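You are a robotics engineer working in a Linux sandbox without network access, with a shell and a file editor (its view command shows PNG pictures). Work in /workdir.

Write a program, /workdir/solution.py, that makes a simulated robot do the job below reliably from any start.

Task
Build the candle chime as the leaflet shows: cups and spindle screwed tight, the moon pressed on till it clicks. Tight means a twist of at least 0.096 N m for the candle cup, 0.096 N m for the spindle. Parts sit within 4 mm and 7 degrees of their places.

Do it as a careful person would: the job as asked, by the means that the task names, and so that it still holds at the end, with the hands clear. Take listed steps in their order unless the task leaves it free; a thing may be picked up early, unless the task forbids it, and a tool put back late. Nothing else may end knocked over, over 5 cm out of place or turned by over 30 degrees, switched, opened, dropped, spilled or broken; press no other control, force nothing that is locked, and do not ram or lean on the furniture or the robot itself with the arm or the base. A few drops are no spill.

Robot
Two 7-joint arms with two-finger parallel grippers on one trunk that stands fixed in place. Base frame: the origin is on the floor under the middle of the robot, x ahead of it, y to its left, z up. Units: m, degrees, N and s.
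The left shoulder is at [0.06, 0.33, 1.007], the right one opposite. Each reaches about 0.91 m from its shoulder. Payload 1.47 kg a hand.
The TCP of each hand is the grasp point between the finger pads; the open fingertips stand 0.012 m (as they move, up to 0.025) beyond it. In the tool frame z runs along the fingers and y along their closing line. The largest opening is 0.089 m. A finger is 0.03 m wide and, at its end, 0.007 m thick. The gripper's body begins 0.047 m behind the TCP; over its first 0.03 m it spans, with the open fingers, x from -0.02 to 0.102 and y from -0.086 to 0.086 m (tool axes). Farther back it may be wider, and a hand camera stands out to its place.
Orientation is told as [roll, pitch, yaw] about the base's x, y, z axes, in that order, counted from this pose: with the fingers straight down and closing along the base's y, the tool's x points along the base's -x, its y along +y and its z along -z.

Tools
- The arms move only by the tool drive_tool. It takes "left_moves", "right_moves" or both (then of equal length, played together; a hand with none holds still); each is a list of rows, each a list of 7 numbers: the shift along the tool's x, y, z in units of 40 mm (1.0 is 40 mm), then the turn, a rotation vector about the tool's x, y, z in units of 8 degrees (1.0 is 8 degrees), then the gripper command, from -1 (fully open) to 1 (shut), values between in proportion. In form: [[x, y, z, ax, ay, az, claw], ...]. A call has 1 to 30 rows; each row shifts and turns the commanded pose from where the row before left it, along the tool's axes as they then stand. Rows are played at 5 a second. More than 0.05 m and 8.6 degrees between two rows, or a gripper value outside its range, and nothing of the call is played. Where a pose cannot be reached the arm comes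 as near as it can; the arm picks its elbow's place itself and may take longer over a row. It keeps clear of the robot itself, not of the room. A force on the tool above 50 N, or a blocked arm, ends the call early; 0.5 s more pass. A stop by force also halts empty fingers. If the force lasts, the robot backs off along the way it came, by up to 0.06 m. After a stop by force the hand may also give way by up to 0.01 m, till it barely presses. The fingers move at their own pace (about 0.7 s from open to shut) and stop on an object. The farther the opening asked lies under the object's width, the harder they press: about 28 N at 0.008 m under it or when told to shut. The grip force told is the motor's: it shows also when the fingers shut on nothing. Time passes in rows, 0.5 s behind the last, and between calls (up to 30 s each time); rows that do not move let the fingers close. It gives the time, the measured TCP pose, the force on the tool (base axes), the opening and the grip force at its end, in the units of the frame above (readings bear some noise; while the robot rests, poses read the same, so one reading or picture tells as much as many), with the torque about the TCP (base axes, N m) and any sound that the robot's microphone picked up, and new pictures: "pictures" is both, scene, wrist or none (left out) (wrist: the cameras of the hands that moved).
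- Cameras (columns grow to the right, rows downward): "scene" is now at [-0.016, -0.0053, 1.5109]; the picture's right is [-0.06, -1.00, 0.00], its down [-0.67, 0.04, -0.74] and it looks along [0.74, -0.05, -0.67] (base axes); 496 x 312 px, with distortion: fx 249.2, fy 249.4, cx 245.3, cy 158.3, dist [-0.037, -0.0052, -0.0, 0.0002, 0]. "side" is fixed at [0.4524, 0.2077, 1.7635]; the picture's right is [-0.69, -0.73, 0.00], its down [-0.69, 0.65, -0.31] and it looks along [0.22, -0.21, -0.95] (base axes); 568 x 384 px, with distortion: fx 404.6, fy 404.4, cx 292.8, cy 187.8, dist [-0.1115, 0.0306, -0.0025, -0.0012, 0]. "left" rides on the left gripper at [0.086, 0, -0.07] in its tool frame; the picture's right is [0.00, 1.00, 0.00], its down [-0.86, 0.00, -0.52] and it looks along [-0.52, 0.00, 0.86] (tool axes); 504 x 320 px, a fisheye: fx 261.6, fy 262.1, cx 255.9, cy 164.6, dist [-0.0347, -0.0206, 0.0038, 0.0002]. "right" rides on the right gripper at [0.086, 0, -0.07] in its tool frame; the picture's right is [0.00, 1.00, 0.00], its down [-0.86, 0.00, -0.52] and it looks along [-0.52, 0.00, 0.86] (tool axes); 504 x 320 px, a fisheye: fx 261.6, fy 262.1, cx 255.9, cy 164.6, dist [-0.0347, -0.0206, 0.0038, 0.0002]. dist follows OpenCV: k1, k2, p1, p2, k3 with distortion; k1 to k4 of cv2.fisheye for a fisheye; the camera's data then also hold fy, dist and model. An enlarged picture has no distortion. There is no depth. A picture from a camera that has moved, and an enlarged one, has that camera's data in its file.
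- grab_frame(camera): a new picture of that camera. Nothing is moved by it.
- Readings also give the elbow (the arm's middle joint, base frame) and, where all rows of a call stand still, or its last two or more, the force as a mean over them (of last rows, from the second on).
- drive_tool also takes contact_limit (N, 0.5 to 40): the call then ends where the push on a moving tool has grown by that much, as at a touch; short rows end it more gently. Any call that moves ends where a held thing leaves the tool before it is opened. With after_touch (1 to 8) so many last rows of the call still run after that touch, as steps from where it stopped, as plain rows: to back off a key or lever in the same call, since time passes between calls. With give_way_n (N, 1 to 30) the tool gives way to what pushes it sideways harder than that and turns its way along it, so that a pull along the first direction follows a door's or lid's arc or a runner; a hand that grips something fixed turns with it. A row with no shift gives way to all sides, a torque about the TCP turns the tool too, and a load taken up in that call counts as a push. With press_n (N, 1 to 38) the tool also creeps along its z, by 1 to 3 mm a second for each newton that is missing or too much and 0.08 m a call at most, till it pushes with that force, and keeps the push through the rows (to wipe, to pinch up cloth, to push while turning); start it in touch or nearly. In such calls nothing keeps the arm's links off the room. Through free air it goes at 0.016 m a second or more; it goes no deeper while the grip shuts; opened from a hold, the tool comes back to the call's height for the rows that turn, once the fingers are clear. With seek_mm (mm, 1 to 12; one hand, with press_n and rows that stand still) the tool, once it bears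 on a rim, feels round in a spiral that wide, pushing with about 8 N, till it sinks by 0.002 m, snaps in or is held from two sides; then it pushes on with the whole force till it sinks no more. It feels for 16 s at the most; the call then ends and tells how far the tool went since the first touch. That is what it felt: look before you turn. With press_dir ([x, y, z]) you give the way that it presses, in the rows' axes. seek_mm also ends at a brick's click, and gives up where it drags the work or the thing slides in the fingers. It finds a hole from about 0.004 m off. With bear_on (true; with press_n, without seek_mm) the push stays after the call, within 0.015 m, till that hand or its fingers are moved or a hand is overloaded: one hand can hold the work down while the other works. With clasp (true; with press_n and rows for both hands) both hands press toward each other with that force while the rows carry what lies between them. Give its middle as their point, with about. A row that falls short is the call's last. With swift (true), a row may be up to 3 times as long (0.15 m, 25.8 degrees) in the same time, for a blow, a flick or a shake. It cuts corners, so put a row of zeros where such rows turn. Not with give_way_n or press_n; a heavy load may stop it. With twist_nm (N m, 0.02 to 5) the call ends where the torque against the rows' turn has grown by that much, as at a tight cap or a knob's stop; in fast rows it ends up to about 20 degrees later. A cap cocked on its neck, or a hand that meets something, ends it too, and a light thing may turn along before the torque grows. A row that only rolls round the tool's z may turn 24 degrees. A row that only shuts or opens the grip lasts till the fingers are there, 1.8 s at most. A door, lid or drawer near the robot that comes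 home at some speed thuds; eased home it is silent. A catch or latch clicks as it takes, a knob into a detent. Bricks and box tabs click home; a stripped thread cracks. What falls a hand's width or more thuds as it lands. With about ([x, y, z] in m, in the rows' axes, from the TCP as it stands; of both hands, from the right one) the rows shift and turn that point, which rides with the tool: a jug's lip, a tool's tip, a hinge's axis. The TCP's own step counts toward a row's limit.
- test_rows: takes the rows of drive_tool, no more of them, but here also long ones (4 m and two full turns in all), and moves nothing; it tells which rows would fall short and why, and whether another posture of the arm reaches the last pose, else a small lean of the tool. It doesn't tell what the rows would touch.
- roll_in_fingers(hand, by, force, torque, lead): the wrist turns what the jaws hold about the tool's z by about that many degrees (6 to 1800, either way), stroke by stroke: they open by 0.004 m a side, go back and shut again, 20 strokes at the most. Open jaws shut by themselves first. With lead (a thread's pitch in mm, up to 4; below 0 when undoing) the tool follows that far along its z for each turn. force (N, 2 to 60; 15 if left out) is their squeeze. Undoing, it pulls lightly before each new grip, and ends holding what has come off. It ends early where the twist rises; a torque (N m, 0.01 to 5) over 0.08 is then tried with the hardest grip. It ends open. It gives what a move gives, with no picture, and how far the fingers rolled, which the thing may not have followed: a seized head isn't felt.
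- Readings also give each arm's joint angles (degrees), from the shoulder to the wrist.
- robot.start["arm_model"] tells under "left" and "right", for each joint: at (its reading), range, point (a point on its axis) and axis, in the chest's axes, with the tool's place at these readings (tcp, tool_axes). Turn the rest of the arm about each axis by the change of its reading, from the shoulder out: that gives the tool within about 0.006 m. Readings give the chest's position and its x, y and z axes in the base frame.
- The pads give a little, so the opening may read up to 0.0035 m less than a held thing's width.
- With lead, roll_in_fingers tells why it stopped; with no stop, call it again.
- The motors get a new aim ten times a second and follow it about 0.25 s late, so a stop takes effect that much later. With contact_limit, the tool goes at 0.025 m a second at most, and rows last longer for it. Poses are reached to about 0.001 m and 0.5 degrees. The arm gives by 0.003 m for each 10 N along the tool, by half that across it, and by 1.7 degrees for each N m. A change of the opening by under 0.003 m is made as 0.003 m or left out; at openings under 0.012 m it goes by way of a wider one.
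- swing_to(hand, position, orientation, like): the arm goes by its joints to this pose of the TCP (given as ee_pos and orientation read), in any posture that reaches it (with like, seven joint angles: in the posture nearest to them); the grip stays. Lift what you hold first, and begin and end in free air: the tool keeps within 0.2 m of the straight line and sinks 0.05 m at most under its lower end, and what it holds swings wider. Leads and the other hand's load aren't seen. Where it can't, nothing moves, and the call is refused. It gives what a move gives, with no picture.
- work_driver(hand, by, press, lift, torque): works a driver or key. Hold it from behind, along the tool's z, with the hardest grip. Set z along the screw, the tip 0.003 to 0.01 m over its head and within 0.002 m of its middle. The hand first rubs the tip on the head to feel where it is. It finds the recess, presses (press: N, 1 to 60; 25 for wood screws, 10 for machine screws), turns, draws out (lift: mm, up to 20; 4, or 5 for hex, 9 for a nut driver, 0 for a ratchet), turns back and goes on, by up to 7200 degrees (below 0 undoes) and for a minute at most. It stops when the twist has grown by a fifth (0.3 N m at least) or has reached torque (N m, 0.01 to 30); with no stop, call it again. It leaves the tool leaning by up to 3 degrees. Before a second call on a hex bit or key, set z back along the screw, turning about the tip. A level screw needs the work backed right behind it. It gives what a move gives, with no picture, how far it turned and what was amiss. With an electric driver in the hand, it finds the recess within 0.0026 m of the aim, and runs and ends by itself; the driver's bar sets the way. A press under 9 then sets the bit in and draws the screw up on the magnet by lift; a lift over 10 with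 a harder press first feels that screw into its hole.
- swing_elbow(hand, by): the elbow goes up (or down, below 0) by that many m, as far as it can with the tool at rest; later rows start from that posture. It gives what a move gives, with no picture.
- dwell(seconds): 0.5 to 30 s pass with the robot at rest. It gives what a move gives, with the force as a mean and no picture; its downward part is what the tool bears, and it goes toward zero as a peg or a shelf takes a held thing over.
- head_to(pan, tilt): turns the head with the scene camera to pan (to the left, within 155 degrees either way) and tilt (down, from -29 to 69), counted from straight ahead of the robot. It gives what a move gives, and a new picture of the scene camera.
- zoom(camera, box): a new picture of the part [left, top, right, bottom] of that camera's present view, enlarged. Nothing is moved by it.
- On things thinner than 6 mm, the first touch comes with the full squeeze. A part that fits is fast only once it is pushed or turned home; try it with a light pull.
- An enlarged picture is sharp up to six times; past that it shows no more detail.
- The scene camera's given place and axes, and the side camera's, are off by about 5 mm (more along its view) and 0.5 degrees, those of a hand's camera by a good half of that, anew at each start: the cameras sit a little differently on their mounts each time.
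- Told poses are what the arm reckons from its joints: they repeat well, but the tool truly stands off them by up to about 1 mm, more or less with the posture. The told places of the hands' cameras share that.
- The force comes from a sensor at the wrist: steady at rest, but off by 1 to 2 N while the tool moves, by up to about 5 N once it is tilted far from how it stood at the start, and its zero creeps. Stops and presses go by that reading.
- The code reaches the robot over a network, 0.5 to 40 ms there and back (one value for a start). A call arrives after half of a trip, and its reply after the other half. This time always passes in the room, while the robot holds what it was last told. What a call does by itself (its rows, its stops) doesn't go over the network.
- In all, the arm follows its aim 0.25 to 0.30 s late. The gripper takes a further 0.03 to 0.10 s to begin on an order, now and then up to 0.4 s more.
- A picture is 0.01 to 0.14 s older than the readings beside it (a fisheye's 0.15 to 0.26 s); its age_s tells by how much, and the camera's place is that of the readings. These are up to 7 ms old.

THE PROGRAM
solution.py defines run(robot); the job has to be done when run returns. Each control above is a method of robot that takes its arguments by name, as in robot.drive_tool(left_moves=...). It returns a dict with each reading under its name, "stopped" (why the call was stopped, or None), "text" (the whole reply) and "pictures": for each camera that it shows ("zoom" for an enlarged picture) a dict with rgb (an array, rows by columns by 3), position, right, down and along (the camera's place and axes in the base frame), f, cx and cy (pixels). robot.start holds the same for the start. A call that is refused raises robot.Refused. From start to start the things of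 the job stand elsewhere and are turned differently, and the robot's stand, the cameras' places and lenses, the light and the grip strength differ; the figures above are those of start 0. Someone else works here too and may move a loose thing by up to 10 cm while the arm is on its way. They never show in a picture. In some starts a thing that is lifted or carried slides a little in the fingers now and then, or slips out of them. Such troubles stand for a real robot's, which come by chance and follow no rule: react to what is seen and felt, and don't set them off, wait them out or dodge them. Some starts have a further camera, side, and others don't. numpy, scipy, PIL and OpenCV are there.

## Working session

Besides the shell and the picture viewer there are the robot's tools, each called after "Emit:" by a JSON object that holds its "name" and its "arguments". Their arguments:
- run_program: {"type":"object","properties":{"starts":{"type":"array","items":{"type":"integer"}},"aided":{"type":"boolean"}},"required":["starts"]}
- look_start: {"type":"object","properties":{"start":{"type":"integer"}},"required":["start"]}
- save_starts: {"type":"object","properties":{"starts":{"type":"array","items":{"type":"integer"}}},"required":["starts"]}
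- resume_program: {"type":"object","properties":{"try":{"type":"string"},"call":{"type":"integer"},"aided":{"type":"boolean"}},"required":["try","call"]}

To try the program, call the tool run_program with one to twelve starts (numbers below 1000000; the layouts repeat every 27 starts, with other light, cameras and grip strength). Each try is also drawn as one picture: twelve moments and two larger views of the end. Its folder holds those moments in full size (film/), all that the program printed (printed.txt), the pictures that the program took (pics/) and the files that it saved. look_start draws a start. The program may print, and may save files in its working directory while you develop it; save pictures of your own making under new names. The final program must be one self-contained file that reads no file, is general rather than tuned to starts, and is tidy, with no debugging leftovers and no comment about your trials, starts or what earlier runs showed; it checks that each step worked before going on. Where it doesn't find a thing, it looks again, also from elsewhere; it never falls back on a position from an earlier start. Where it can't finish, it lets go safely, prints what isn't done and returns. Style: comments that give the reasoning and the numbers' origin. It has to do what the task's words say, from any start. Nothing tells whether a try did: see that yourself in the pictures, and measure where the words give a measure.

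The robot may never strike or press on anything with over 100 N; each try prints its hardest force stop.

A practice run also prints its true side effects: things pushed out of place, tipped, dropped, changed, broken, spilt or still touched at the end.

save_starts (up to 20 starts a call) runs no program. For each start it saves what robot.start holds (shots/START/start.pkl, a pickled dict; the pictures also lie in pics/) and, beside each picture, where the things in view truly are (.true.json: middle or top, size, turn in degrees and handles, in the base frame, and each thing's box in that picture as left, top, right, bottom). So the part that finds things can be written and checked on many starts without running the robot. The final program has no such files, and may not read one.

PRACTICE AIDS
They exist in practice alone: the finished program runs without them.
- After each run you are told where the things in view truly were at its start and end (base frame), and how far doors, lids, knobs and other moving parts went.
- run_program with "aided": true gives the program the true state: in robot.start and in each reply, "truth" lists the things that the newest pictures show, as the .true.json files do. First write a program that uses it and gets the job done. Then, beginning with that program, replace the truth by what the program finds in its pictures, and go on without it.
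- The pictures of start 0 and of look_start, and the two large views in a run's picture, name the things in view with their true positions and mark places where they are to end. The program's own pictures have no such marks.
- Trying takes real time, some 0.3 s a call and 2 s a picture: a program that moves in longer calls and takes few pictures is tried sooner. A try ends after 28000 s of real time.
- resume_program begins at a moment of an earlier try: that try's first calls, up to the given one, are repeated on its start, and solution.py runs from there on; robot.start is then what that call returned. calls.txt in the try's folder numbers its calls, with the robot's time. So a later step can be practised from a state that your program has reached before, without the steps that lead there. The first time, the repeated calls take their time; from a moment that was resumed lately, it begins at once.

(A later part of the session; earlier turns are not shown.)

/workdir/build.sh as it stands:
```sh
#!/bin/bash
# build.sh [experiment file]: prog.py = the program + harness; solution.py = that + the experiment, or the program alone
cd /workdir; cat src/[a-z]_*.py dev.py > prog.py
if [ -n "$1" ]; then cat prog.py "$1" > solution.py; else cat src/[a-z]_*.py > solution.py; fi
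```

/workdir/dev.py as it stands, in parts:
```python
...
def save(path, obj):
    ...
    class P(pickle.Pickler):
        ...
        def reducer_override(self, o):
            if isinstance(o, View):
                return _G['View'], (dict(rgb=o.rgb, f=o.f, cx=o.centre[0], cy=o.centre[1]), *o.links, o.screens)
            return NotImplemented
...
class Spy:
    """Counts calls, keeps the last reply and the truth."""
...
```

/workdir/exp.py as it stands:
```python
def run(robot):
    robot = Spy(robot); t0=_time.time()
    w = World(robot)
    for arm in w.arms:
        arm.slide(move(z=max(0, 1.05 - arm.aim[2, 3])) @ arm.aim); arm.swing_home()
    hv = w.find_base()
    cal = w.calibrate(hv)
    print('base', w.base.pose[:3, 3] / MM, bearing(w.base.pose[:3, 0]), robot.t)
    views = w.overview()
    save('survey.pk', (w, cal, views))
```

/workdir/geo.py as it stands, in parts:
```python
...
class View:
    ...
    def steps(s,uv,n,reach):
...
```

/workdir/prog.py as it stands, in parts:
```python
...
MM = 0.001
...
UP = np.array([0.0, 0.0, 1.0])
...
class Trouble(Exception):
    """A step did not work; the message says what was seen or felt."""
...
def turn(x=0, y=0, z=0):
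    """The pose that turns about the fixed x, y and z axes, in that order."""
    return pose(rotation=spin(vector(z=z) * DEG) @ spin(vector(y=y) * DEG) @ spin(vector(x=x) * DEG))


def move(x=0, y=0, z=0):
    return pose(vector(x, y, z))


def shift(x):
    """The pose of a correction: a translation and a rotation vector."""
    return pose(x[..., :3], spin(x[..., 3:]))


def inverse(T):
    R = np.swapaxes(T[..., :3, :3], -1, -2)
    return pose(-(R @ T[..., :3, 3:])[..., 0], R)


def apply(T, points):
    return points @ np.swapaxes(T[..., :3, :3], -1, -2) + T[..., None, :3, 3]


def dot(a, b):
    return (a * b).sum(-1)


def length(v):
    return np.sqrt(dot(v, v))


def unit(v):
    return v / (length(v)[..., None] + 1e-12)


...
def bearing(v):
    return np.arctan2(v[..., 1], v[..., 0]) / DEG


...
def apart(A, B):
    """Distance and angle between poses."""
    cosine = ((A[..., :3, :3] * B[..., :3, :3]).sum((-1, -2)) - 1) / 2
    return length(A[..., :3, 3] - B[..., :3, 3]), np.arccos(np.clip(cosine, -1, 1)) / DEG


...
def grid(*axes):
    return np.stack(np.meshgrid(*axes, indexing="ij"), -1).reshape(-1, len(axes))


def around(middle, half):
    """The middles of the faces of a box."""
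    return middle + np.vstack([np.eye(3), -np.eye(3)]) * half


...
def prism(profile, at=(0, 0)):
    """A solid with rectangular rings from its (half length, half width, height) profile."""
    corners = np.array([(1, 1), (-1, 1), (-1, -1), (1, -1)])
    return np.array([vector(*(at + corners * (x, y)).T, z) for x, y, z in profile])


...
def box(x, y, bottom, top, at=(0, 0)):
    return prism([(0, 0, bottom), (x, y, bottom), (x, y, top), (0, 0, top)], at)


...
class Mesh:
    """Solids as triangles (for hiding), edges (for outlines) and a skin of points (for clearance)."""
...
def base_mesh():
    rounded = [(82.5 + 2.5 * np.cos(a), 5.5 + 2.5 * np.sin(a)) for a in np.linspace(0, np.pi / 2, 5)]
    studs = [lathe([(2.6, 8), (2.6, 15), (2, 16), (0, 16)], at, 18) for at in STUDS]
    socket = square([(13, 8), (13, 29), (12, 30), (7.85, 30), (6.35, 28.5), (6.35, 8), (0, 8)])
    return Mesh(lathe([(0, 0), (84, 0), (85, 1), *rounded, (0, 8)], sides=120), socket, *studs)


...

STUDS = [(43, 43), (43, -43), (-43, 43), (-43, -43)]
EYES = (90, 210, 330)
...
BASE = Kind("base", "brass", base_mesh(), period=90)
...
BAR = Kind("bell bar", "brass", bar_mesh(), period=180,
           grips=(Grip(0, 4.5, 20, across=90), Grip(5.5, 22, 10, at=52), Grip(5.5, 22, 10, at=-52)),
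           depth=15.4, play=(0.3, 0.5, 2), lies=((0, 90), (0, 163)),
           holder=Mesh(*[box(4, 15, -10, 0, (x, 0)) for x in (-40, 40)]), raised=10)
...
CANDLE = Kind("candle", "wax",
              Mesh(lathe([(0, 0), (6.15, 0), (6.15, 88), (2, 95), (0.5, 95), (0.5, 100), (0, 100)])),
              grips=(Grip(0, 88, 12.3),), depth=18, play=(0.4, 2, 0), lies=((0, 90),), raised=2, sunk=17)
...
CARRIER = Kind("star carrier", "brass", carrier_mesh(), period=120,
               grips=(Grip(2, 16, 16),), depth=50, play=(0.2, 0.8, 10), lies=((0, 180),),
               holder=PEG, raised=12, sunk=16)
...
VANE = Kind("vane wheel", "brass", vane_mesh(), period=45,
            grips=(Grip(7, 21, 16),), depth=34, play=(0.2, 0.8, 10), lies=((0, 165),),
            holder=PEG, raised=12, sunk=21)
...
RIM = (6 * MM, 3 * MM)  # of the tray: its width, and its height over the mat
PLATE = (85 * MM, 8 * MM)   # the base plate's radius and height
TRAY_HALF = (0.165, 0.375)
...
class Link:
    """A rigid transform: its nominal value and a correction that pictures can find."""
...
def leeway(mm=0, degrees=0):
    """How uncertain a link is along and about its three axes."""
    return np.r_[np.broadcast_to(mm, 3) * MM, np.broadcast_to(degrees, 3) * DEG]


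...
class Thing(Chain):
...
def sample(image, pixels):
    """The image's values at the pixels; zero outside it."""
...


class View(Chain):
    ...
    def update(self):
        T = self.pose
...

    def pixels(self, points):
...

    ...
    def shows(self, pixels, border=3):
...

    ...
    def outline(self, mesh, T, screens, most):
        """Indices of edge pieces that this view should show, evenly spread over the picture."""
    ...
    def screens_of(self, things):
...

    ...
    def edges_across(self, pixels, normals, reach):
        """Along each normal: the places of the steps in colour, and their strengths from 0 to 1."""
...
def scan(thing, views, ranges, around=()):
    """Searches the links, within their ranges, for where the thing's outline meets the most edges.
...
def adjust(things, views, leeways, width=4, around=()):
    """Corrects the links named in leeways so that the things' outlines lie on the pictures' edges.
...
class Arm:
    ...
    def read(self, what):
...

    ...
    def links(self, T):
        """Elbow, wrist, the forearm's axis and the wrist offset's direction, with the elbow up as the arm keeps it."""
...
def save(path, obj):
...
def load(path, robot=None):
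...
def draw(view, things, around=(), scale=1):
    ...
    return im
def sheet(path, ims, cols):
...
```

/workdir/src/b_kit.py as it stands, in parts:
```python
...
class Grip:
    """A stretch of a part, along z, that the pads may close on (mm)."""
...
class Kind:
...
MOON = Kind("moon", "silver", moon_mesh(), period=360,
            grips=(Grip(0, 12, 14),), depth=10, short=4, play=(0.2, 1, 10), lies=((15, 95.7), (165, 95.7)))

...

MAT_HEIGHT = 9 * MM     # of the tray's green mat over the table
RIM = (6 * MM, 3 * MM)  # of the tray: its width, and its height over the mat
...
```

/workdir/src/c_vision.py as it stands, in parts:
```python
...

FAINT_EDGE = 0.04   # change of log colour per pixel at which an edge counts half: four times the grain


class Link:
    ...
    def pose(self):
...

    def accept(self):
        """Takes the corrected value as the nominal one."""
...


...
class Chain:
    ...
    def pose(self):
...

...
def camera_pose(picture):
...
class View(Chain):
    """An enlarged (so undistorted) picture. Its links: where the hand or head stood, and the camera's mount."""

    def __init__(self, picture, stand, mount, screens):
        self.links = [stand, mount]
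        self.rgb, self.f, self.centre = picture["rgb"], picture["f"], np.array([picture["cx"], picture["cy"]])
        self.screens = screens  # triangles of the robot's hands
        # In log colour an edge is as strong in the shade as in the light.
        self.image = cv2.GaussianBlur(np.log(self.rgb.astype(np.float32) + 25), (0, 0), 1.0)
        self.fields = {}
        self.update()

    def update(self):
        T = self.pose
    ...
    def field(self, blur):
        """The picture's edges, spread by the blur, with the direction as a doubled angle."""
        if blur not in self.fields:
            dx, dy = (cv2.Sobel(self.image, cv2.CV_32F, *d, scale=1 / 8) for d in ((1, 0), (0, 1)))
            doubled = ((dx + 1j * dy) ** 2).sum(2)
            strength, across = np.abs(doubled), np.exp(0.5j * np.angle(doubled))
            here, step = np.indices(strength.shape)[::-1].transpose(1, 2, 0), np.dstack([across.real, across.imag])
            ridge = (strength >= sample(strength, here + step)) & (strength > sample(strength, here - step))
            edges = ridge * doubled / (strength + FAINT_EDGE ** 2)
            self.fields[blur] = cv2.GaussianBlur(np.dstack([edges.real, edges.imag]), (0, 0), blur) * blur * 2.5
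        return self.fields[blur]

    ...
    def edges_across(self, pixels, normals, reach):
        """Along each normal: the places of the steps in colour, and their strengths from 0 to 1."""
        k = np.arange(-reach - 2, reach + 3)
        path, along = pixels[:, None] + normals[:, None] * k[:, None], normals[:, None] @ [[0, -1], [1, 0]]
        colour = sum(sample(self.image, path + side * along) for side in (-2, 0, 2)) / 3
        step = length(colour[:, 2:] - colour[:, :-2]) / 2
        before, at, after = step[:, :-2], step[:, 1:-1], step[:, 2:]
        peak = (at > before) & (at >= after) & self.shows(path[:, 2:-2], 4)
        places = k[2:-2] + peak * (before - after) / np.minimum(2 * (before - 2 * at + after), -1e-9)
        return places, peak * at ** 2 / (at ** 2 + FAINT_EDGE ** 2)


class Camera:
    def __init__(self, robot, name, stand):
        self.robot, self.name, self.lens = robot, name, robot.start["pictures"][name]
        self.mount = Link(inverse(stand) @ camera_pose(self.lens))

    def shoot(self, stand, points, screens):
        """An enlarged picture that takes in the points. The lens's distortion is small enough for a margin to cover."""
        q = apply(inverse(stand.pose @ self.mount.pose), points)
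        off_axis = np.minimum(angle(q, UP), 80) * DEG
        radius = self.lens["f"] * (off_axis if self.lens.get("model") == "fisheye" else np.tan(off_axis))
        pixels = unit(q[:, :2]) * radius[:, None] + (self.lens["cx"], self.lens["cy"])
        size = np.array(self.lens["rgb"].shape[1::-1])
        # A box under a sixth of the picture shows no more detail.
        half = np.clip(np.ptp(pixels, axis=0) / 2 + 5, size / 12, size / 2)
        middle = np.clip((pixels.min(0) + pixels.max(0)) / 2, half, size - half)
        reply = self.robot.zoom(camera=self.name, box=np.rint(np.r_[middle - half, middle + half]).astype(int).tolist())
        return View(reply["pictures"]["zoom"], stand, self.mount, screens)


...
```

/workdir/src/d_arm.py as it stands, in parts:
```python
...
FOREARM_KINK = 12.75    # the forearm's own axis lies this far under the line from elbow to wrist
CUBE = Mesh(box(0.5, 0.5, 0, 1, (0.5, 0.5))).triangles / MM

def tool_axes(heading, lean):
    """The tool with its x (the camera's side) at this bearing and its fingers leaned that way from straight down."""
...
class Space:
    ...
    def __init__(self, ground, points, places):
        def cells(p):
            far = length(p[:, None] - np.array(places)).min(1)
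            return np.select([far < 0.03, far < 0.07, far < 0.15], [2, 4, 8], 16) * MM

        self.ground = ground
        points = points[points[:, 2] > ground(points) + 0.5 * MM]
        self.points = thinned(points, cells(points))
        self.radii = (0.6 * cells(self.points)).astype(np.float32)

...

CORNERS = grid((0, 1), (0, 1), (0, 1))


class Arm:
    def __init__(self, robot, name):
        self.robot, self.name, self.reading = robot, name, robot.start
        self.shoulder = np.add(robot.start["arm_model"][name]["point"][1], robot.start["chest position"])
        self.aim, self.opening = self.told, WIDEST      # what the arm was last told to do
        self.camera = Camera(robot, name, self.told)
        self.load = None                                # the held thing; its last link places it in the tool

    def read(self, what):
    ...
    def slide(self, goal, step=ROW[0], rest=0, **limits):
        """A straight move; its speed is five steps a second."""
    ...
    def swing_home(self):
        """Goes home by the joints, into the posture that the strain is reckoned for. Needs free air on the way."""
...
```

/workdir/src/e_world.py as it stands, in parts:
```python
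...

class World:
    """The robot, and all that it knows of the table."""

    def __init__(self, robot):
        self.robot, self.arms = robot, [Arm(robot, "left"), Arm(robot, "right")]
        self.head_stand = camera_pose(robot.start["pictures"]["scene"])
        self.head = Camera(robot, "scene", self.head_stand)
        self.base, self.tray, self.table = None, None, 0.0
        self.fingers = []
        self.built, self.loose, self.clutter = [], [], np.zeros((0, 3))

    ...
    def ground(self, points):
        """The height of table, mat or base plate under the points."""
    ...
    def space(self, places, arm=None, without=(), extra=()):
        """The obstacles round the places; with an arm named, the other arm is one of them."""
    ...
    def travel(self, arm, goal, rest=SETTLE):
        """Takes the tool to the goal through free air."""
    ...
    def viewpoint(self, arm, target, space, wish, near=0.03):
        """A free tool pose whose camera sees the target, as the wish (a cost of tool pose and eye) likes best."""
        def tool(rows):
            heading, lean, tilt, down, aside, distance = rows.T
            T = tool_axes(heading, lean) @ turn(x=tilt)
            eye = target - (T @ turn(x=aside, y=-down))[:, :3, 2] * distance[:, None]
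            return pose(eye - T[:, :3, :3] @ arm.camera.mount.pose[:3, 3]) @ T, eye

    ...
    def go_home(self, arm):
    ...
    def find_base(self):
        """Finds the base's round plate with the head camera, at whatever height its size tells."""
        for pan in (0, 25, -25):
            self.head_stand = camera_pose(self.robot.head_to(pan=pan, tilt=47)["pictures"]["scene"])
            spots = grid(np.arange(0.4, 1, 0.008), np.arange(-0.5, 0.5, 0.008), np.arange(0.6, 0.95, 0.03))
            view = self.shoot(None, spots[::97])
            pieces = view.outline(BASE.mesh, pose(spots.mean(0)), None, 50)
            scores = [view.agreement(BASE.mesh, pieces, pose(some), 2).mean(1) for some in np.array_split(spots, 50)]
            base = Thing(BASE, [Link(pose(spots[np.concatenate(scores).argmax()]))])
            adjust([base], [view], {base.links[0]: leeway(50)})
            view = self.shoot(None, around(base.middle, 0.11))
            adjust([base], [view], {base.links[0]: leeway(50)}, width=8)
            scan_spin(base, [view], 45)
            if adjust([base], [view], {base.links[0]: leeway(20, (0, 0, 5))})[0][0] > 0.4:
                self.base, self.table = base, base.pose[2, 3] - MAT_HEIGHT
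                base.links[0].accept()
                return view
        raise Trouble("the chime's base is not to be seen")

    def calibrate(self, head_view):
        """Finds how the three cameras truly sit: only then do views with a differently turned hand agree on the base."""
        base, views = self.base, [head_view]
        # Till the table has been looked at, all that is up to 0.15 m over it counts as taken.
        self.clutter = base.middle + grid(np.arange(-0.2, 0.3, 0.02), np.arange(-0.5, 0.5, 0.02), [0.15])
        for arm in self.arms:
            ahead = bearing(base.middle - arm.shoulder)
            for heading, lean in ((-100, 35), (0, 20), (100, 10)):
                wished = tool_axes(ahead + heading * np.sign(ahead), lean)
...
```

View /workdir/pics/m.png

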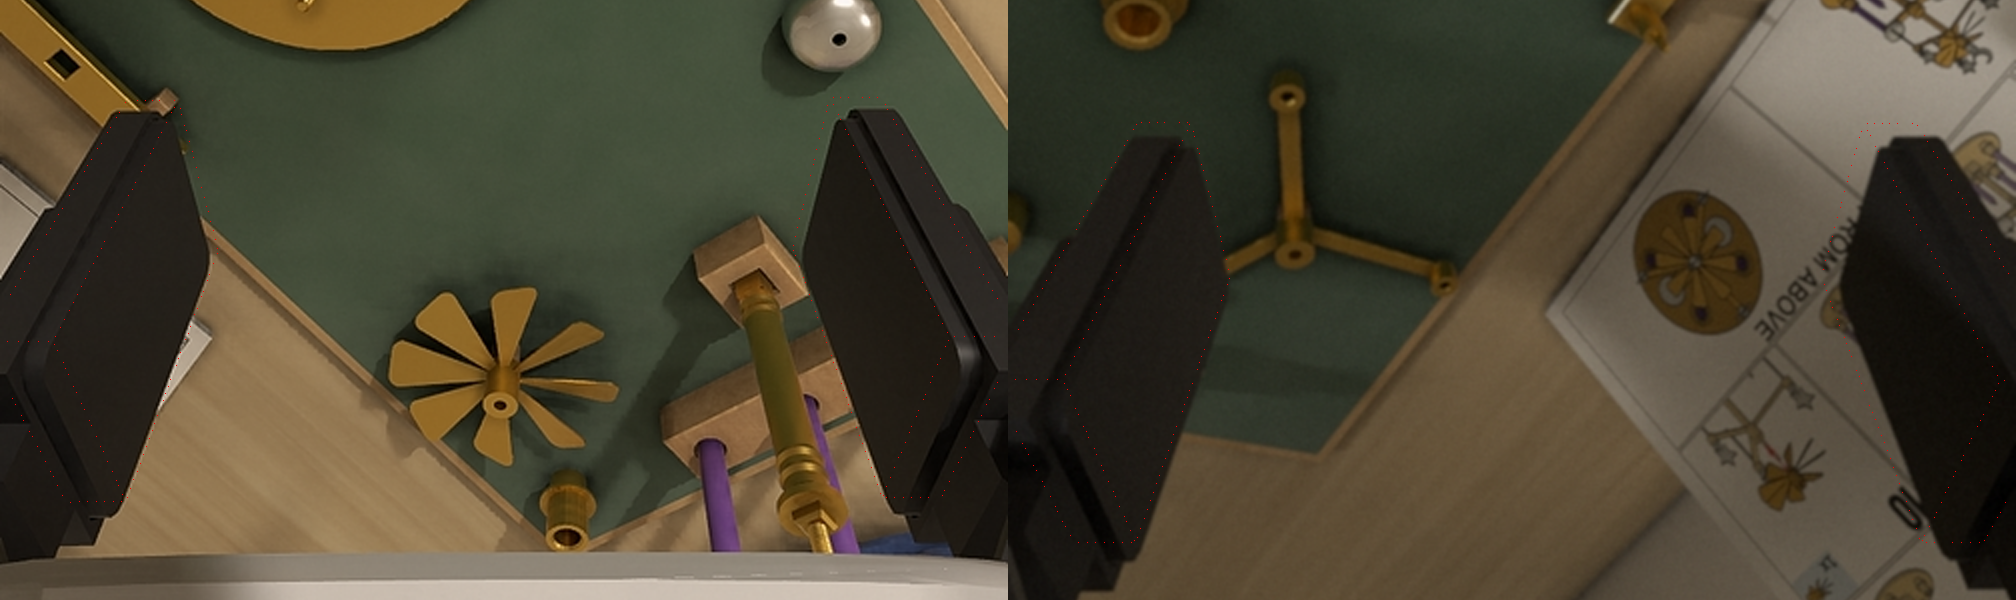

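```bash
cd /workdir; cat > v4.py <<'E'
from prog import *
import glob,json
from scipy.optimize import least_squares
from scipy.sparse import lil_matrix
def matches(t,v,most=300):
    T=t.pose; p=v.outline(t.mesh,T,v.screens_of([t]),most)
    if len(p)<20: return None
    P=apply(T,t.mesh.points[p]); px=v.pixels(P); n=unit(v.pixels(P+t.mesh.along[p]@T[:3,:3].T)-px)@[[0,1],[-1,0]]
    pl,st=v.edges_across(px,n,4); sc=st*np.exp(-.5*(pl/1.5)**2); k=sc.argmax(1); ok=sc.max(1)>.35
    return t.mesh.points[p][ok],(px+n*pl[np.arange(len(k)),k][:,None])[ok],n[ok]
Y0={0:-.04,1:-.04,3:-.04,9:-.14,12:.01}
data=[]
for f in sorted(glob.glob('runs/015*/cal2.pk')):
    s=int(f.split('start')[1].split('/')[0]); y0=Y0[s]
    w,cal,views=load(f); cams=[w.head.mount,*(a.camera.mount for a in w.arms)]
    truth={'base':(BASE,move(.692,y0,.749)),'bar':(BAR,move(.837,y0,.759)@turn(z=-90)),'carrier':(CARRIER,move(.762,y0-.215,.761)@turn(z=-90)),'vane':(VANE,move(.792,y0+.24,.761)),
           **{f'c{i}':(CANDLE,move(.587+.05*i,y0+.33,.751)) for i in range(4)}}
    obs=[]
    for iv,v in enumerate(cal+views):
        v.update()
        for n,(k,T) in truth.items():
            t=Thing(k,[Link(T)])
            if not v.shows(v.pixels(t.middle),-30) or (iv<len(cal) and n!='base'): continue
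            scan(t,[v],{t.links[0]:leeway((8,8,0))})
            r=adjust([t],[v],{t.links[0]:leeway(6,.5)},width=4)[0]
            m=matches(t,v)
            if r[0]>.45 and m is not None: obs.append((iv,n,*m))
    data.append((s,cal+views,cams,truth,obs))
    print(s,len(obs))
def solve(d,fprior,free_scale=True):
    s,views,cams,truth,obs=d
    nv=len(views)
    def res(x):
        mount=x[:18].reshape(3,6); fs=x[18:21]; sc=x[21]; st=x[22:22+6*nv].reshape(nv,6)
        out=[]
        for iv,n,P,px,nn in obs:
            v=views[iv]; c=cams.index(v.links[1])
            C=v.links[0].nominal@shift(st[iv]*leeway(1,1)*(c>0))@v.links[1].nominal@shift(mount[c]*leeway(1,1))
            Q=P*([1+sc/100,1+sc/100,1] if n=='base' else 1)
            q=apply(inverse(C)@truth[n][1],Q)
            out.append(dot(q[:,:2]/q[:,2:]*v.f*(1+fs[c]/100)+v.centre-px,nn)/1.5)
        return np.concatenate(out+[(mount/[10,10,20,1,1,1]).ravel(),fs/fprior,[sc/3],(st/[.5,.5,.5,.06,.06,.06]).ravel()])
    r=least_squares(res,np.zeros(22+6*nv),loss='soft_l1',x_scale=1)
    sd=np.sqrt(np.diag(np.linalg.inv(r.jac.T@r.jac)))
    print(s,'cost %.0f'%r.cost,'f%',r.x[18:21],sd[18:21],'base scale% %.2f'.replace('% ',' ')%r.x[21],'z',r.x[[2,8,14]],'stand rms',r.x[22:].reshape(-1,6).std(0))
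    return r.x
X={}
for d in data:
    solve(d,.01); X[d[0]]=solve(d,3)
pickle.dump(X,open('v4.pk','wb'))
E
time python3 v4.py
```

```text
1 36
12 37
3 37
9 37
1 cost 787 f% [-0.  0.  0.] [0.01 0.01 0.01] base scale -0.85 z [-7.14 -5.95 -0.38] stand rms [0.1  0.19 0.33 0.04 0.02 0.03]
1 cost 780 f% [-0.27  1.57  0.91] [0.47 0.51 0.54] base scale -0.82 z [ -4.36 -11.37  -3.32] stand rms [0.14 0.13 0.37 0.02 0.02 0.02]
12 cost 835 f% [-0.  0.  0.] [0.01 0.01 0.01] base scale -0.87 z [-6.28 -0.58 -2.47] stand rms [0.31 0.38 0.45 0.04 0.04 0.02]
12 cost 827 f% [-0.19  0.98  1.64] [0.45 0.43 0.55] base scale -0.85 z [-4.4  -3.81 -7.96] stand rms [0.46 0.36 0.58 0.03 0.04 0.02]
3 cost 751 f% [-0.  0.  0.] [0.01 0.01 0.01] base scale -0.81 z [ 2.11 -2.14  4.08] stand rms [0.56 0.36 0.31 0.09 0.04 0.05]
3 cost 747 f% [-0.2   1.05  1.07] [0.45 0.46 0.56] base scale -0.79 z [ 4.13 -5.77  0.63] stand rms [0.56 0.36 0.42 0.08 0.03 0.05]
9 cost 763 f% [0. 0. 0.] [0.01 0.01 0.01] base scale -0.83 z [-6.13 -1.14  1.65] stand rms [0.31 0.48 0.36 0.02 0.02 0.03]
9 cost 760 f% [0.28 0.75 0.67] [0.57 0.47 0.54] base scale -0.82 z [-9.01 -3.59 -0.51] stand rms [0.39 0.45 0.49 0.02 0.03 0.03]
real	1m29.955s
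user	2m13.692s
sys	0m0.452s
```

```bash
cd /workdir; python3 - <<'E'
s=open('src/c_vision.py').read()
s=s.replace('''        # In log colour an edge is as strong in the shade as in the light.
        self.image = cv2.GaussianBlur(np.log(self.rgb.astype(np.float32) + 25), (0, 0), 1.0)
''','''        self.image = cv2.GaussianBlur(self.rgb.astype(np.float32) + DARK, (0, 0), 1.0)
''')
s=s.replace('''cv2.Sobel(self.image, cv2.CV_32F, *d, scale=1 / 8) for''','''cv2.Sobel(self.image, cv2.CV_32F, *d, scale=1 / 8) / self.image for''')
s=s.replace('''        step = length(colour[:, 2:] - colour[:, :-2]) / 2
        before, at, after = step[:, :-2], step[:, 1:-1], step[:, 2:]
        peak = (at > before) & (at >= after) & self.shows(path[:, 2:-2], 4)
        places = k[2:-2] + peak * (before - after) / np.minimum(2 * (before - 2 * at + after), -1e-9)
''','''        # A step and its two neighbours are divided by the same brightness, lest the peak slide to the dark side.
        change, level = (colour[:, 2:] - colour[:, :-2]) / 2, np.maximum(colour[:, 2:-2], DARK)
        before, at, after = (length(step / level) for step in (change[:, :-2], change[:, 1:-1], change[:, 2:]))
        peak = (at > before) & (at >= after) & self.shows(path[:, 2:-2], 4)
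        places = k[2:-2] + peak * (before - after) / np.minimum(2 * (before - 2 * at + after), -1e-9)
''')
s=s.replace('''FAINT_EDGE = 0.04   # change of log colour per pixel at which an edge counts half: four times the grain
''','''# Steps in colour are taken as a share of the brightness, so that an edge is as strong in the shade as in the light.
DARK = 25           # added to all levels, or the grain in black would count as edges
FAINT_EDGE = 0.04   # the share per pixel at which an edge counts half: four times the grain
''')
open('src/c_vision.py','w').write(s)
s=open('v4.py').read()
s=s.replace("def solve(d,fprior,free_scale=True):","def solve(d,fprior):")
s=s.replace("sc=x[21]; st=x[22:22+6*nv].reshape(nv,6)","sc=x[21:25]; st=x[25:25+6*nv].reshape(nv,6)")
s=s.replace("""            Q=P*([1+sc/100,1+sc/100,1] if n=='base' else 1)
""","""            Q=P.copy()
            if n=='base':
                r=length(P[:,:2]); Q[:,:2]+=(r>.08)[:,None]*P[:,:2]/85*sc[0]+((r>.04)&(r<.08))[:,None]*np.sign(P[:,:2])*MM*sc[1]
                Q[:,2]+=(r>.08)*(P[:,2]>.003)*sc[2]*MM+(r<.04)*(P[:,2]>.02)*sc[3]*MM
""").replace("[sc/3]","sc/3").replace("np.zeros(22+6*nv)","np.zeros(25+6*nv)").replace("r.x[22:]","r.x[25:]").replace("'base scale% %.2f'.replace('% ',' ')%r.x[21]","'dR dstud dh dsock',r.x[21:25],sd[21:25]")
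s=s.replace("solve(d,.01); X[d[0]]=solve(d,3)","X[d[0]]=solve(d,.01); solve(d,3)").replace("matches(t,v)\n","matches(t,v,500 if iv<len(cal) else 200)\n")
open('v4.py','w').write(s)
E
./build.sh; time python3 v4.py
```

```text
1 36
12 37
3 37
9 37
1 cost 833 f% [-0.  0. -0.] [0.01 0.01 0.01] dR dstud dh dsock [-1.12 -0.5   0.7  -0.73] [0.07 0.05 0.16 0.14] z [-6.44 -5.91  0.09] stand rms [0.14 0.21 0.24 0.02 0.02 0.03]
1 cost 832 f% [-0.46  0.75 -0.09] [0.52 0.5  0.5 ] dR dstud dh dsock [-1.09 -0.49  0.64 -0.7 ] [0.08 0.05 0.17 0.14] z [-1.84 -8.47  0.34] stand rms [0.12 0.23 0.23 0.02 0.02 0.03]
12 cost 757 f% [-0. -0.  0.] [0.01 0.01 0.01] dR dstud dh dsock [-1.07 -0.52  0.7  -0.56] [0.08 0.05 0.16 0.14] z [-6.41 -0.32 -2.3 ] stand rms [0.32 0.27 0.4  0.04 0.03 0.01]
12 cost 756 f% [-0.09  0.03  0.64] [0.49 0.43 0.48] dR dstud dh dsock [-1.05 -0.52  0.64 -0.54] [0.08 0.05 0.17 0.14] z [-5.56 -0.42 -4.38] stand rms [0.37 0.27 0.44 0.04 0.04 0.01]
3 cost 805 f% [0. 0. 0.] [0.01 0.01 0.01] dR dstud dh dsock [-1.03 -0.5   0.47 -0.32] [0.07 0.05 0.16 0.12] z [ 1.5  -1.66  4.55] stand rms [0.49 0.4  0.39 0.07 0.04 0.05]
3 cost 803 f% [0.17 0.73 0.68] [0.51 0.53 0.55] dR dstud dh dsock [-1.   -0.49  0.39 -0.28] [0.08 0.05 0.16 0.13] z [-0.27 -4.13  2.37] stand rms [0.49 0.39 0.47 0.07 0.04 0.05]
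9 cost 835 f% [0. 0. 0.] [0.01 0.01 0.01] dR dstud dh dsock [-0.94 -0.52  0.18 -0.31] [0.08 0.05 0.16 0.13] z [-5.96 -0.83  1.94] stand rms [0.32 0.49 0.43 0.02 0.03 0.04]
9 cost 834 f% [0.57 0.37 0.58] [0.64 0.48 0.53] dR dstud dh dsock [-0.92 -0.51  0.13 -0.27] [0.08 0.05 0.17 0.14] z [-11.73  -2.07   0.09] stand rms [0.39 0.48 0.5  0.02 0.04 0.04]
real	1m37.984s
user	2m22.206s
sys	0m0.345s
```

```bash
cd /workdir; python3 - <<'E'
s=open('src/b_kit.py').read()
s=s.replace("rounded = [(82.5 + 2.5 * np.cos(a), 5.5 + 2.5 * np.sin(a))","rounded = [(82 + 2 * np.cos(a), 6 + 2 * np.sin(a))").replace("[(0, 0), (84, 0), (85, 1), *rounded","[(0, 0), (83, 0), (84, 1), *rounded")
s=s.replace("STUDS = [(43, 43), (43, -43), (-43, 43), (-43, -43)]","STUDS = np.array([(1, 1), (1, -1), (-1, 1), (-1, -1)]) * 60 / np.sqrt(2)").replace("PLATE = (85 * MM","PLATE = (84 * MM")
open('src/b_kit.py','w').write(s)
E
./build.sh; cat > v5.py <<'E'
from prog import *
import glob
from scipy.optimize import least_squares
X=pickle.load(open('v4.pk','rb'))
def matches(t,v,most=300,wd=1.5):
    T=t.pose; p=v.outline(t.mesh,T,v.screens_of([t]),most)
    P=apply(T,t.mesh.points[p]); px=v.pixels(P); n=unit(v.pixels(P+t.mesh.along[p]@T[:3,:3].T)-px)@[[0,1],[-1,0]]
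    pl,st=v.edges_across(px,n,8); sc=st*np.exp(-.5*(pl/wd)**2); k=sc.argmax(1); ok=sc.max(1)>.3
    return t.mesh.points[p][ok],(px+n*pl[np.arange(len(k)),k][:,None])[ok],n[ok]
V=[]
for f in sorted(glob.glob('runs/015*/cal2.pk')):
    s=int(f.split('start')[1].split('/')[0]); w,cal,views=load(f)
    for i,v in enumerate(w.fingers):
        v.links[1].correction=X[s][6+6*i:12+6*i]*leeway(1,1); v.update(); v.screens=np.zeros((0,3,3)); V.append((v,w.arms[i].width))
b=np.array([-15,15,44.5,51.5,-25,12.])
for it in range(4):
    mesh=Mesh(*[box((b[1]-b[0])/2,(b[3]-b[2])/2,b[4],b[5],((b[0]+b[1])/2,s*(b[2]+b[3])/2)) for s in(-1,1)])
    obs=[];ims=[];C=[]
    for v,wd in V:
        t=Thing(None,[v.links[0],Link(np.eye(4))],mesh)
        r=adjust([t],[v],{t.links[1]:leeway(2)},width=6); C.append(t.links[1].correction[:3]/MM)
        obs.append(matches(t,v,400,3)); ims.append(draw(v,[t],scale=2))
    def res(x):
        out=[]
        for k,((v,wd),(P,px,n)) in enumerate(zip(V,obs)):
            Q=P/MM; sg=np.sign(Q[:,1]); Q[:,1]*=sg
            for a in range(3): Q[:,a]=x[2*a]+(Q[:,a]-b[2*a])/(b[2*a+1]-b[2*a])*(x[2*a+1]-x[2*a])
            Q[:,1]*=sg; Q=Q+x[6+3*k:9+3*k]
            out.append(dot(v.pixels(apply(v.links[0].pose,Q*MM))-px,n))
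        return np.concatenate(out+[x[6:]/.2,(x[:6]-b)/2])
    r=least_squares(res,np.r_[b,np.zeros(3*len(V))],loss='cauchy'); b=r.x[:6]; print(b)
print(np.array(C),[wd for v,wd in V])
sheet('pics/m.png',[np.hstack([ims[i][200:800,:300],ims[i][200:800,700:]]) for i in (0,3,4)],3)
E
python3 v5.py
```

```text
[-15.47  14.    44.7   52.57 -25.57  11.97]
[-15.9   13.67  44.9   52.83 -25.38  12.34]
[-16.31  13.37  45.08  53.05 -25.2   12.68]
[-16.71  13.08  45.25  53.25 -25.01  13.01]
[[ 0.07  0.15 -0.13]
 [ 0.5   0.14  0.24]
 [-0.15  0.19  0.11]
 [ 0.29  0.01 -0.18]
 [-0.1  -0.24 -0.06]
 [-0.59  0.42  0.65]
 [-0.59 -0.13  0.96]
 [ 0.59  0.08 -1.09]] [np.float64(88.8), np.float64(88.8), np.float64(88.7), np.float64(88.7), np.float64(88.8), np.float64(88.8), np.float64(89.0), np.float64(89.0)]
```

View /workdir/pics/m.png

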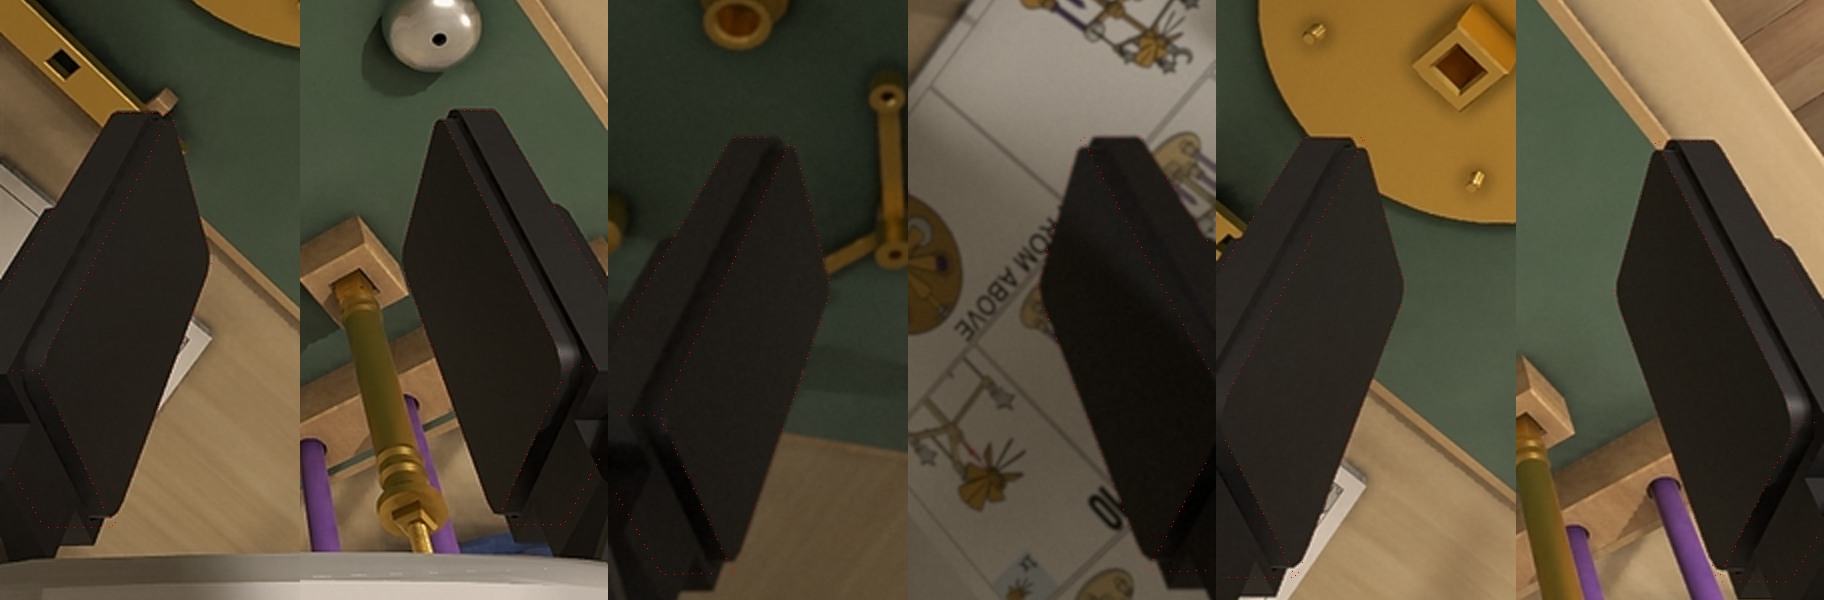

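```bash
cd /workdir; cat > v6.py <<'E'
from prog import *
import glob
from scipy.optimize import least_squares
X=pickle.load(open('v4.pk','rb'))
Y0={1:-.04,3:-.04,9:-.14,12:.01}
def matches(t,v,most=300,wd=1.5):
    T=t.pose; p=v.outline(t.mesh,T,v.screens_of([t]),most)
    if len(p)<10: return None
    P=apply(T,t.mesh.points[p]); px=v.pixels(P); n=unit(v.pixels(P+t.mesh.along[p]@T[:3,:3].T)-px)@[[0,1],[-1,0]]
    pl,st=v.edges_across(px,n,8); sc=st*np.exp(-.5*(pl/wd)**2); k=sc.argmax(1); ok=sc.max(1)>.3
    return t.mesh.points[p][ok],(px+n*pl[np.arange(len(k)),k][:,None])[ok],n[ok]
for f in sorted(glob.glob('runs/015*/cal2.pk')):
    s=int(f.split('start')[1].split('/')[0]); w,cal,views=load(f); x=X[s]
    for i,c in enumerate((w.head,*(a.camera for a in w.arms))): c.mount.correction=x[6*i:6*i+6]*leeway(1,1)
    for i,v in enumerate(cal+views):
        v.links[0].correction=x[25+6*i:31+6*i]*leeway(1,1)*(v.links[1] is not w.head.mount); v.update()
    save(f.replace('cal2','cal3'),(w,cal,views))
    if s in(1,12):
        ims=[]
        for z in (.749,):
          for v in views[:3]+views[3:4]+views[5:6]:
            xs,ys=np.arange(.9,.46,-.001),np.arange(Y0[s]+.56,Y0[s]-.7,-.001)
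            P=np.stack(np.broadcast_arrays(xs[:,None],ys[None],z),-1)
            ims.append(sample(v.rgb,v.pixels(P)))
        top=np.maximum(ims[3],ims[4]); head=np.max(ims[:3],0)
        for im in(top,head):
            for x in np.arange(.5,.9,.05): im[int(round((.9-x)*1000)),::4]=(255,0,0)
            for y in np.arange(-.65,.56,.05): im[::4,int(round((.56-y)*1000))]=(255,0,0)
        if s==1: sheet('pics/m.png',[top,head],1)
E
python3 v6.py
```

```text
(no output)
```

View /workdir/pics/m.png

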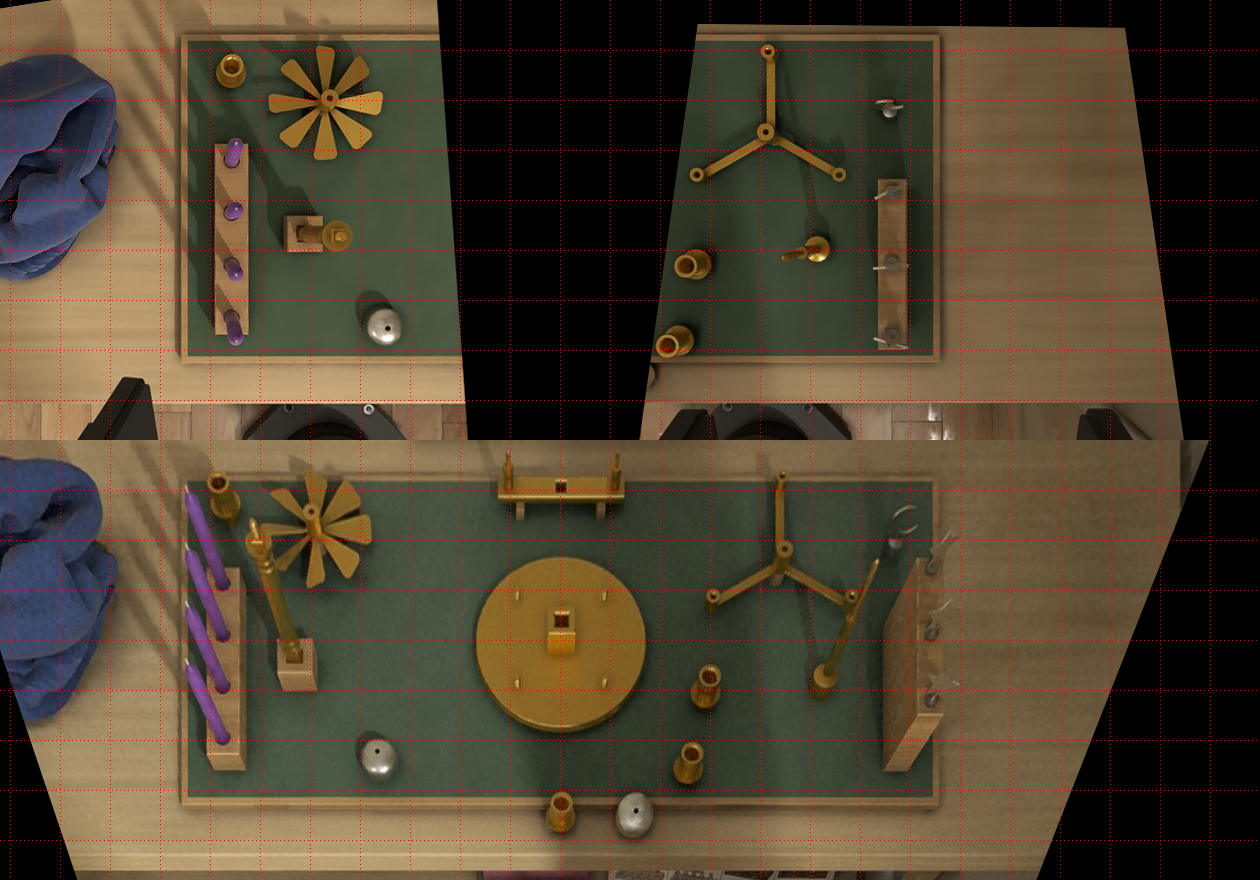

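```bash
cd /workdir; python3 - <<'E'
s=open('src/b_kit.py').read()
a=s.index('MAT_HEIGHT =')
s=s[:a]+'''# The kit lies on a board with a green mat; the tray's origin is in the middle of the mat's top.
MAT_HEIGHT, TRAY_HALF = 9 * MM, np.array([164, 379]) * MM
TRAY = Kind("tray", "mat", Mesh(prism([(164, 379, -9), (164, 379, -1), (158, 373, -1), (158, 373, 0), (156, 371, 0)])))
PLATE = (84 * MM, 8 * MM)   # the base plate's radius and height
'''
s=s.replace("grips=(Grip(0, 12, 14),), depth=10","grips=(Grip(0, 12, 14), Grip(17, 42, 2.3, across=90)), depth=10")
open('src/b_kit.py','w').write(s)

s=open('src/c_vision.py').read()
s=s.replace('''    """An enlarged (so undistorted) picture. Its links: where the hand or head stood, and the camera's mount."""

    def __init__(self, picture, stand, mount, screens):
        self.links = [stand, mount]
''','''    """An enlarged (so undistorted) picture. Its links: where the hand or head stood, then those of the camera."""

    def __init__(self, picture, links, screens):
        self.links = links
''')
s=s.replace('''        self.mount = Link(inverse(stand) @ camera_pose(self.lens))
''','''        # The error of the mount comes first, so that it turns about the TCP.
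        self.mount = Link(np.eye(4))
        self.links = [self.mount, Link(inverse(stand) @ camera_pose(self.lens))]
''').replace("class Camera:\n","class Camera(Chain):\n")
s=s.replace("stand.pose @ self.mount.pose","stand.pose @ self.pose").replace('View(reply["pictures"]["zoom"], stand, self.mount, screens)','View(reply["pictures"]["zoom"], [stand, *self.links], screens)')
open('src/c_vision.py','w').write(s)

s=open('src/d_arm.py').read()
s=s.replace('''        points = points[points[:, 2] > ground(points) + 0.5 * MM]
''','''        # The ground itself needs no balls, except along its steps.
        points = points[points[:, 2] > ground(points[:, None] + around(0, 3 * MM)).min(1) + 0.5 * MM]
''')
s=s.replace('''CUBE = Mesh''','''OPEN_FINGERS = Mesh(*[box(14.7, 3.9, -25.6, 11.8, (-0.5, y)) for y in (-48.5, 48.5)])     # as the hand's camera sees them
CORNERS = grid((0, 1), (0, 1), (0, 1))
CUBE = Mesh''').replace('''CORNERS = grid((0, 1), (0, 1), (0, 1))


class Arm''','''class Arm''')
open('src/d_arm.py','w').write(s)

s=open('src/e_world.py').read()
s=s.replace("arm.camera.mount.pose[:3, 3]","arm.camera.pose[:3, 3]").replace("        self.fingers = []\n","")
a=s.index('    def calibrate(')
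s=s[:a]+'''    def calibrate_hand(self, arm):
        """Finds where the hand's camera truly sits from where it sees the open fingers, and gives views of the base."""
        base, views = self.base, []
        ahead = bearing(base.middle - arm.shoulder)
        for heading, lean in ((-100, 35), (0, 20), (100, 10)):
            def wish(T, eye):
                return apart(T, tool_axes(ahead + heading * np.sign(ahead), lean))[1] / 10 + 20 * length(eye - base.middle)

            self.travel(arm, self.viewpoint(arm, base.middle, self.space([base.middle], arm), wish, near=0.2))
            views.append(self.shoot(arm, around(base.middle, 0.105)))
            if len(views) == 1:
                fingers = Thing(None, [Link(arm.told)], OPEN_FINGERS)
                view = arm.camera.shoot(Link(arm.told), fingers.skin, np.zeros((0, 3, 3)))
                if locate(fingers, [view], leeway(10)) < 0.25:
                    raise Trouble(f"the {arm.name} camera does not see its fingers")
                arm.camera.mount.nominal = inverse(fingers.pose) @ arm.told @ arm.camera.mount.pose
                views[0].update()
                locate(base, views, leeway(30, (0, 0, 1)))
        self.go_home(arm)
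        return views

    def calibrate(self):
        """Finds base and tray, and with them how the three cameras truly sit on their mounts."""
        self.find_base()
        base, seen_by_head = self.base, self.base.pose
        # Till the table has been looked at, all that is up to 0.15 m over it counts as taken.
        self.clutter = base.middle + grid(np.arange(-0.2, 0.3, 0.02), np.arange(-0.5, 0.5, 0.02), [0.15])
        views = [view for arm in self.arms for view in self.calibrate_hand(arm)]
        # Only with the right mounts do views from a differently turned hand agree on the base.
        leeways = {base.links[0]: leeway(5, (0, 0, 2)), **{arm.camera.mount: leeway(0.5, 0.4) for arm in self.arms},
                   **{view.links[0]: POSE_ERROR for view in views}}
        if adjust([base], views, leeways, width=10)[0][0] < 0.4:
            raise Trouble("the cameras do not agree on the base")
        for link in leeways:
            link.accept()
        self.table = base.pose[2, 3] - MAT_HEIGHT
        self.head.mount.nominal = inverse(self.head_stand) @ base.pose @ inverse(seen_by_head) @ self.head_stand

    def overview(self):
        """Pictures of the whole tray and the table round it: three from the head, and two from over it with each hand."""
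        middle = (self.tray or self.base).pose[:3, 3]
        for arm in self.arms:
            self.go_home(arm)
        views = [self.shoot(None, around(middle + (-0.02, y, 0), (0.22, 0.1, 0))) for y in (0.26, 0, -0.26)]
        for arm in self.arms:
            for y in (0.35, 0.12):
                target = middle + (-0.01, np.sign(arm.shoulder[1]) * y, 0)

                def wish(T, eye):
                    return 40 * length(eye - target - 0.42 * UP) + apart(T, tool_axes(0, 25))[1] / 15

                self.travel(arm, self.viewpoint(arm, target, self.space([target], arm), wish, near=0.2))
                views.append(self.shoot(arm, around(target, (0.21, 0.17, 0))))
            self.go_home(arm)
        return views
'''
s=s.replace("                base.links[0].accept()\n                return view\n","                base.links[0].accept()\n                return\n")
s=s.replace("class World:",'''POSE_ERROR = leeway(0.5, 0.08)  # how far a tool stands off its told pose: up to 1 mm, by the robot's description


class World:''')
open('src/e_world.py','w').write(s)
open('src/c_vision.py','a').write('''

def locate(thing, views, span, around=()):
    """Finds the thing within a span of its last link, keeps what it found, and gives the share of outline seen."""
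    link = thing.links[-1]
    blur = scan(thing, views, {link: span}, around)
    link.accept()
    share, _ = adjust([thing], views, {link: span / 2}, 1.5 * blur, around)[0]
    link.accept()
    return share
''')
s=open('dev.py').read()
s=s.replace("*o.links, o.screens)","o.links, o.screens)")
open('dev.py','w').write(s)
open('exp.py','w').write('''def run(robot):
    robot = Spy(robot)
    w = World(robot)
    for arm in w.arms:
        arm.slide(move(z=max(0, 1.05 - arm.aim[2, 3])) @ arm.aim); arm.swing_home()
    w.calibrate()
    print('base', w.base.pose[:3, 3] / MM, bearing(w.base.pose[:3, 0]), robot.t)
    save('survey.pk', (w, w.overview(), robot.start.get('truth')))
''')
E
./build.sh exp.py; python3 -c "import solution"
```

```text
(no output)
```

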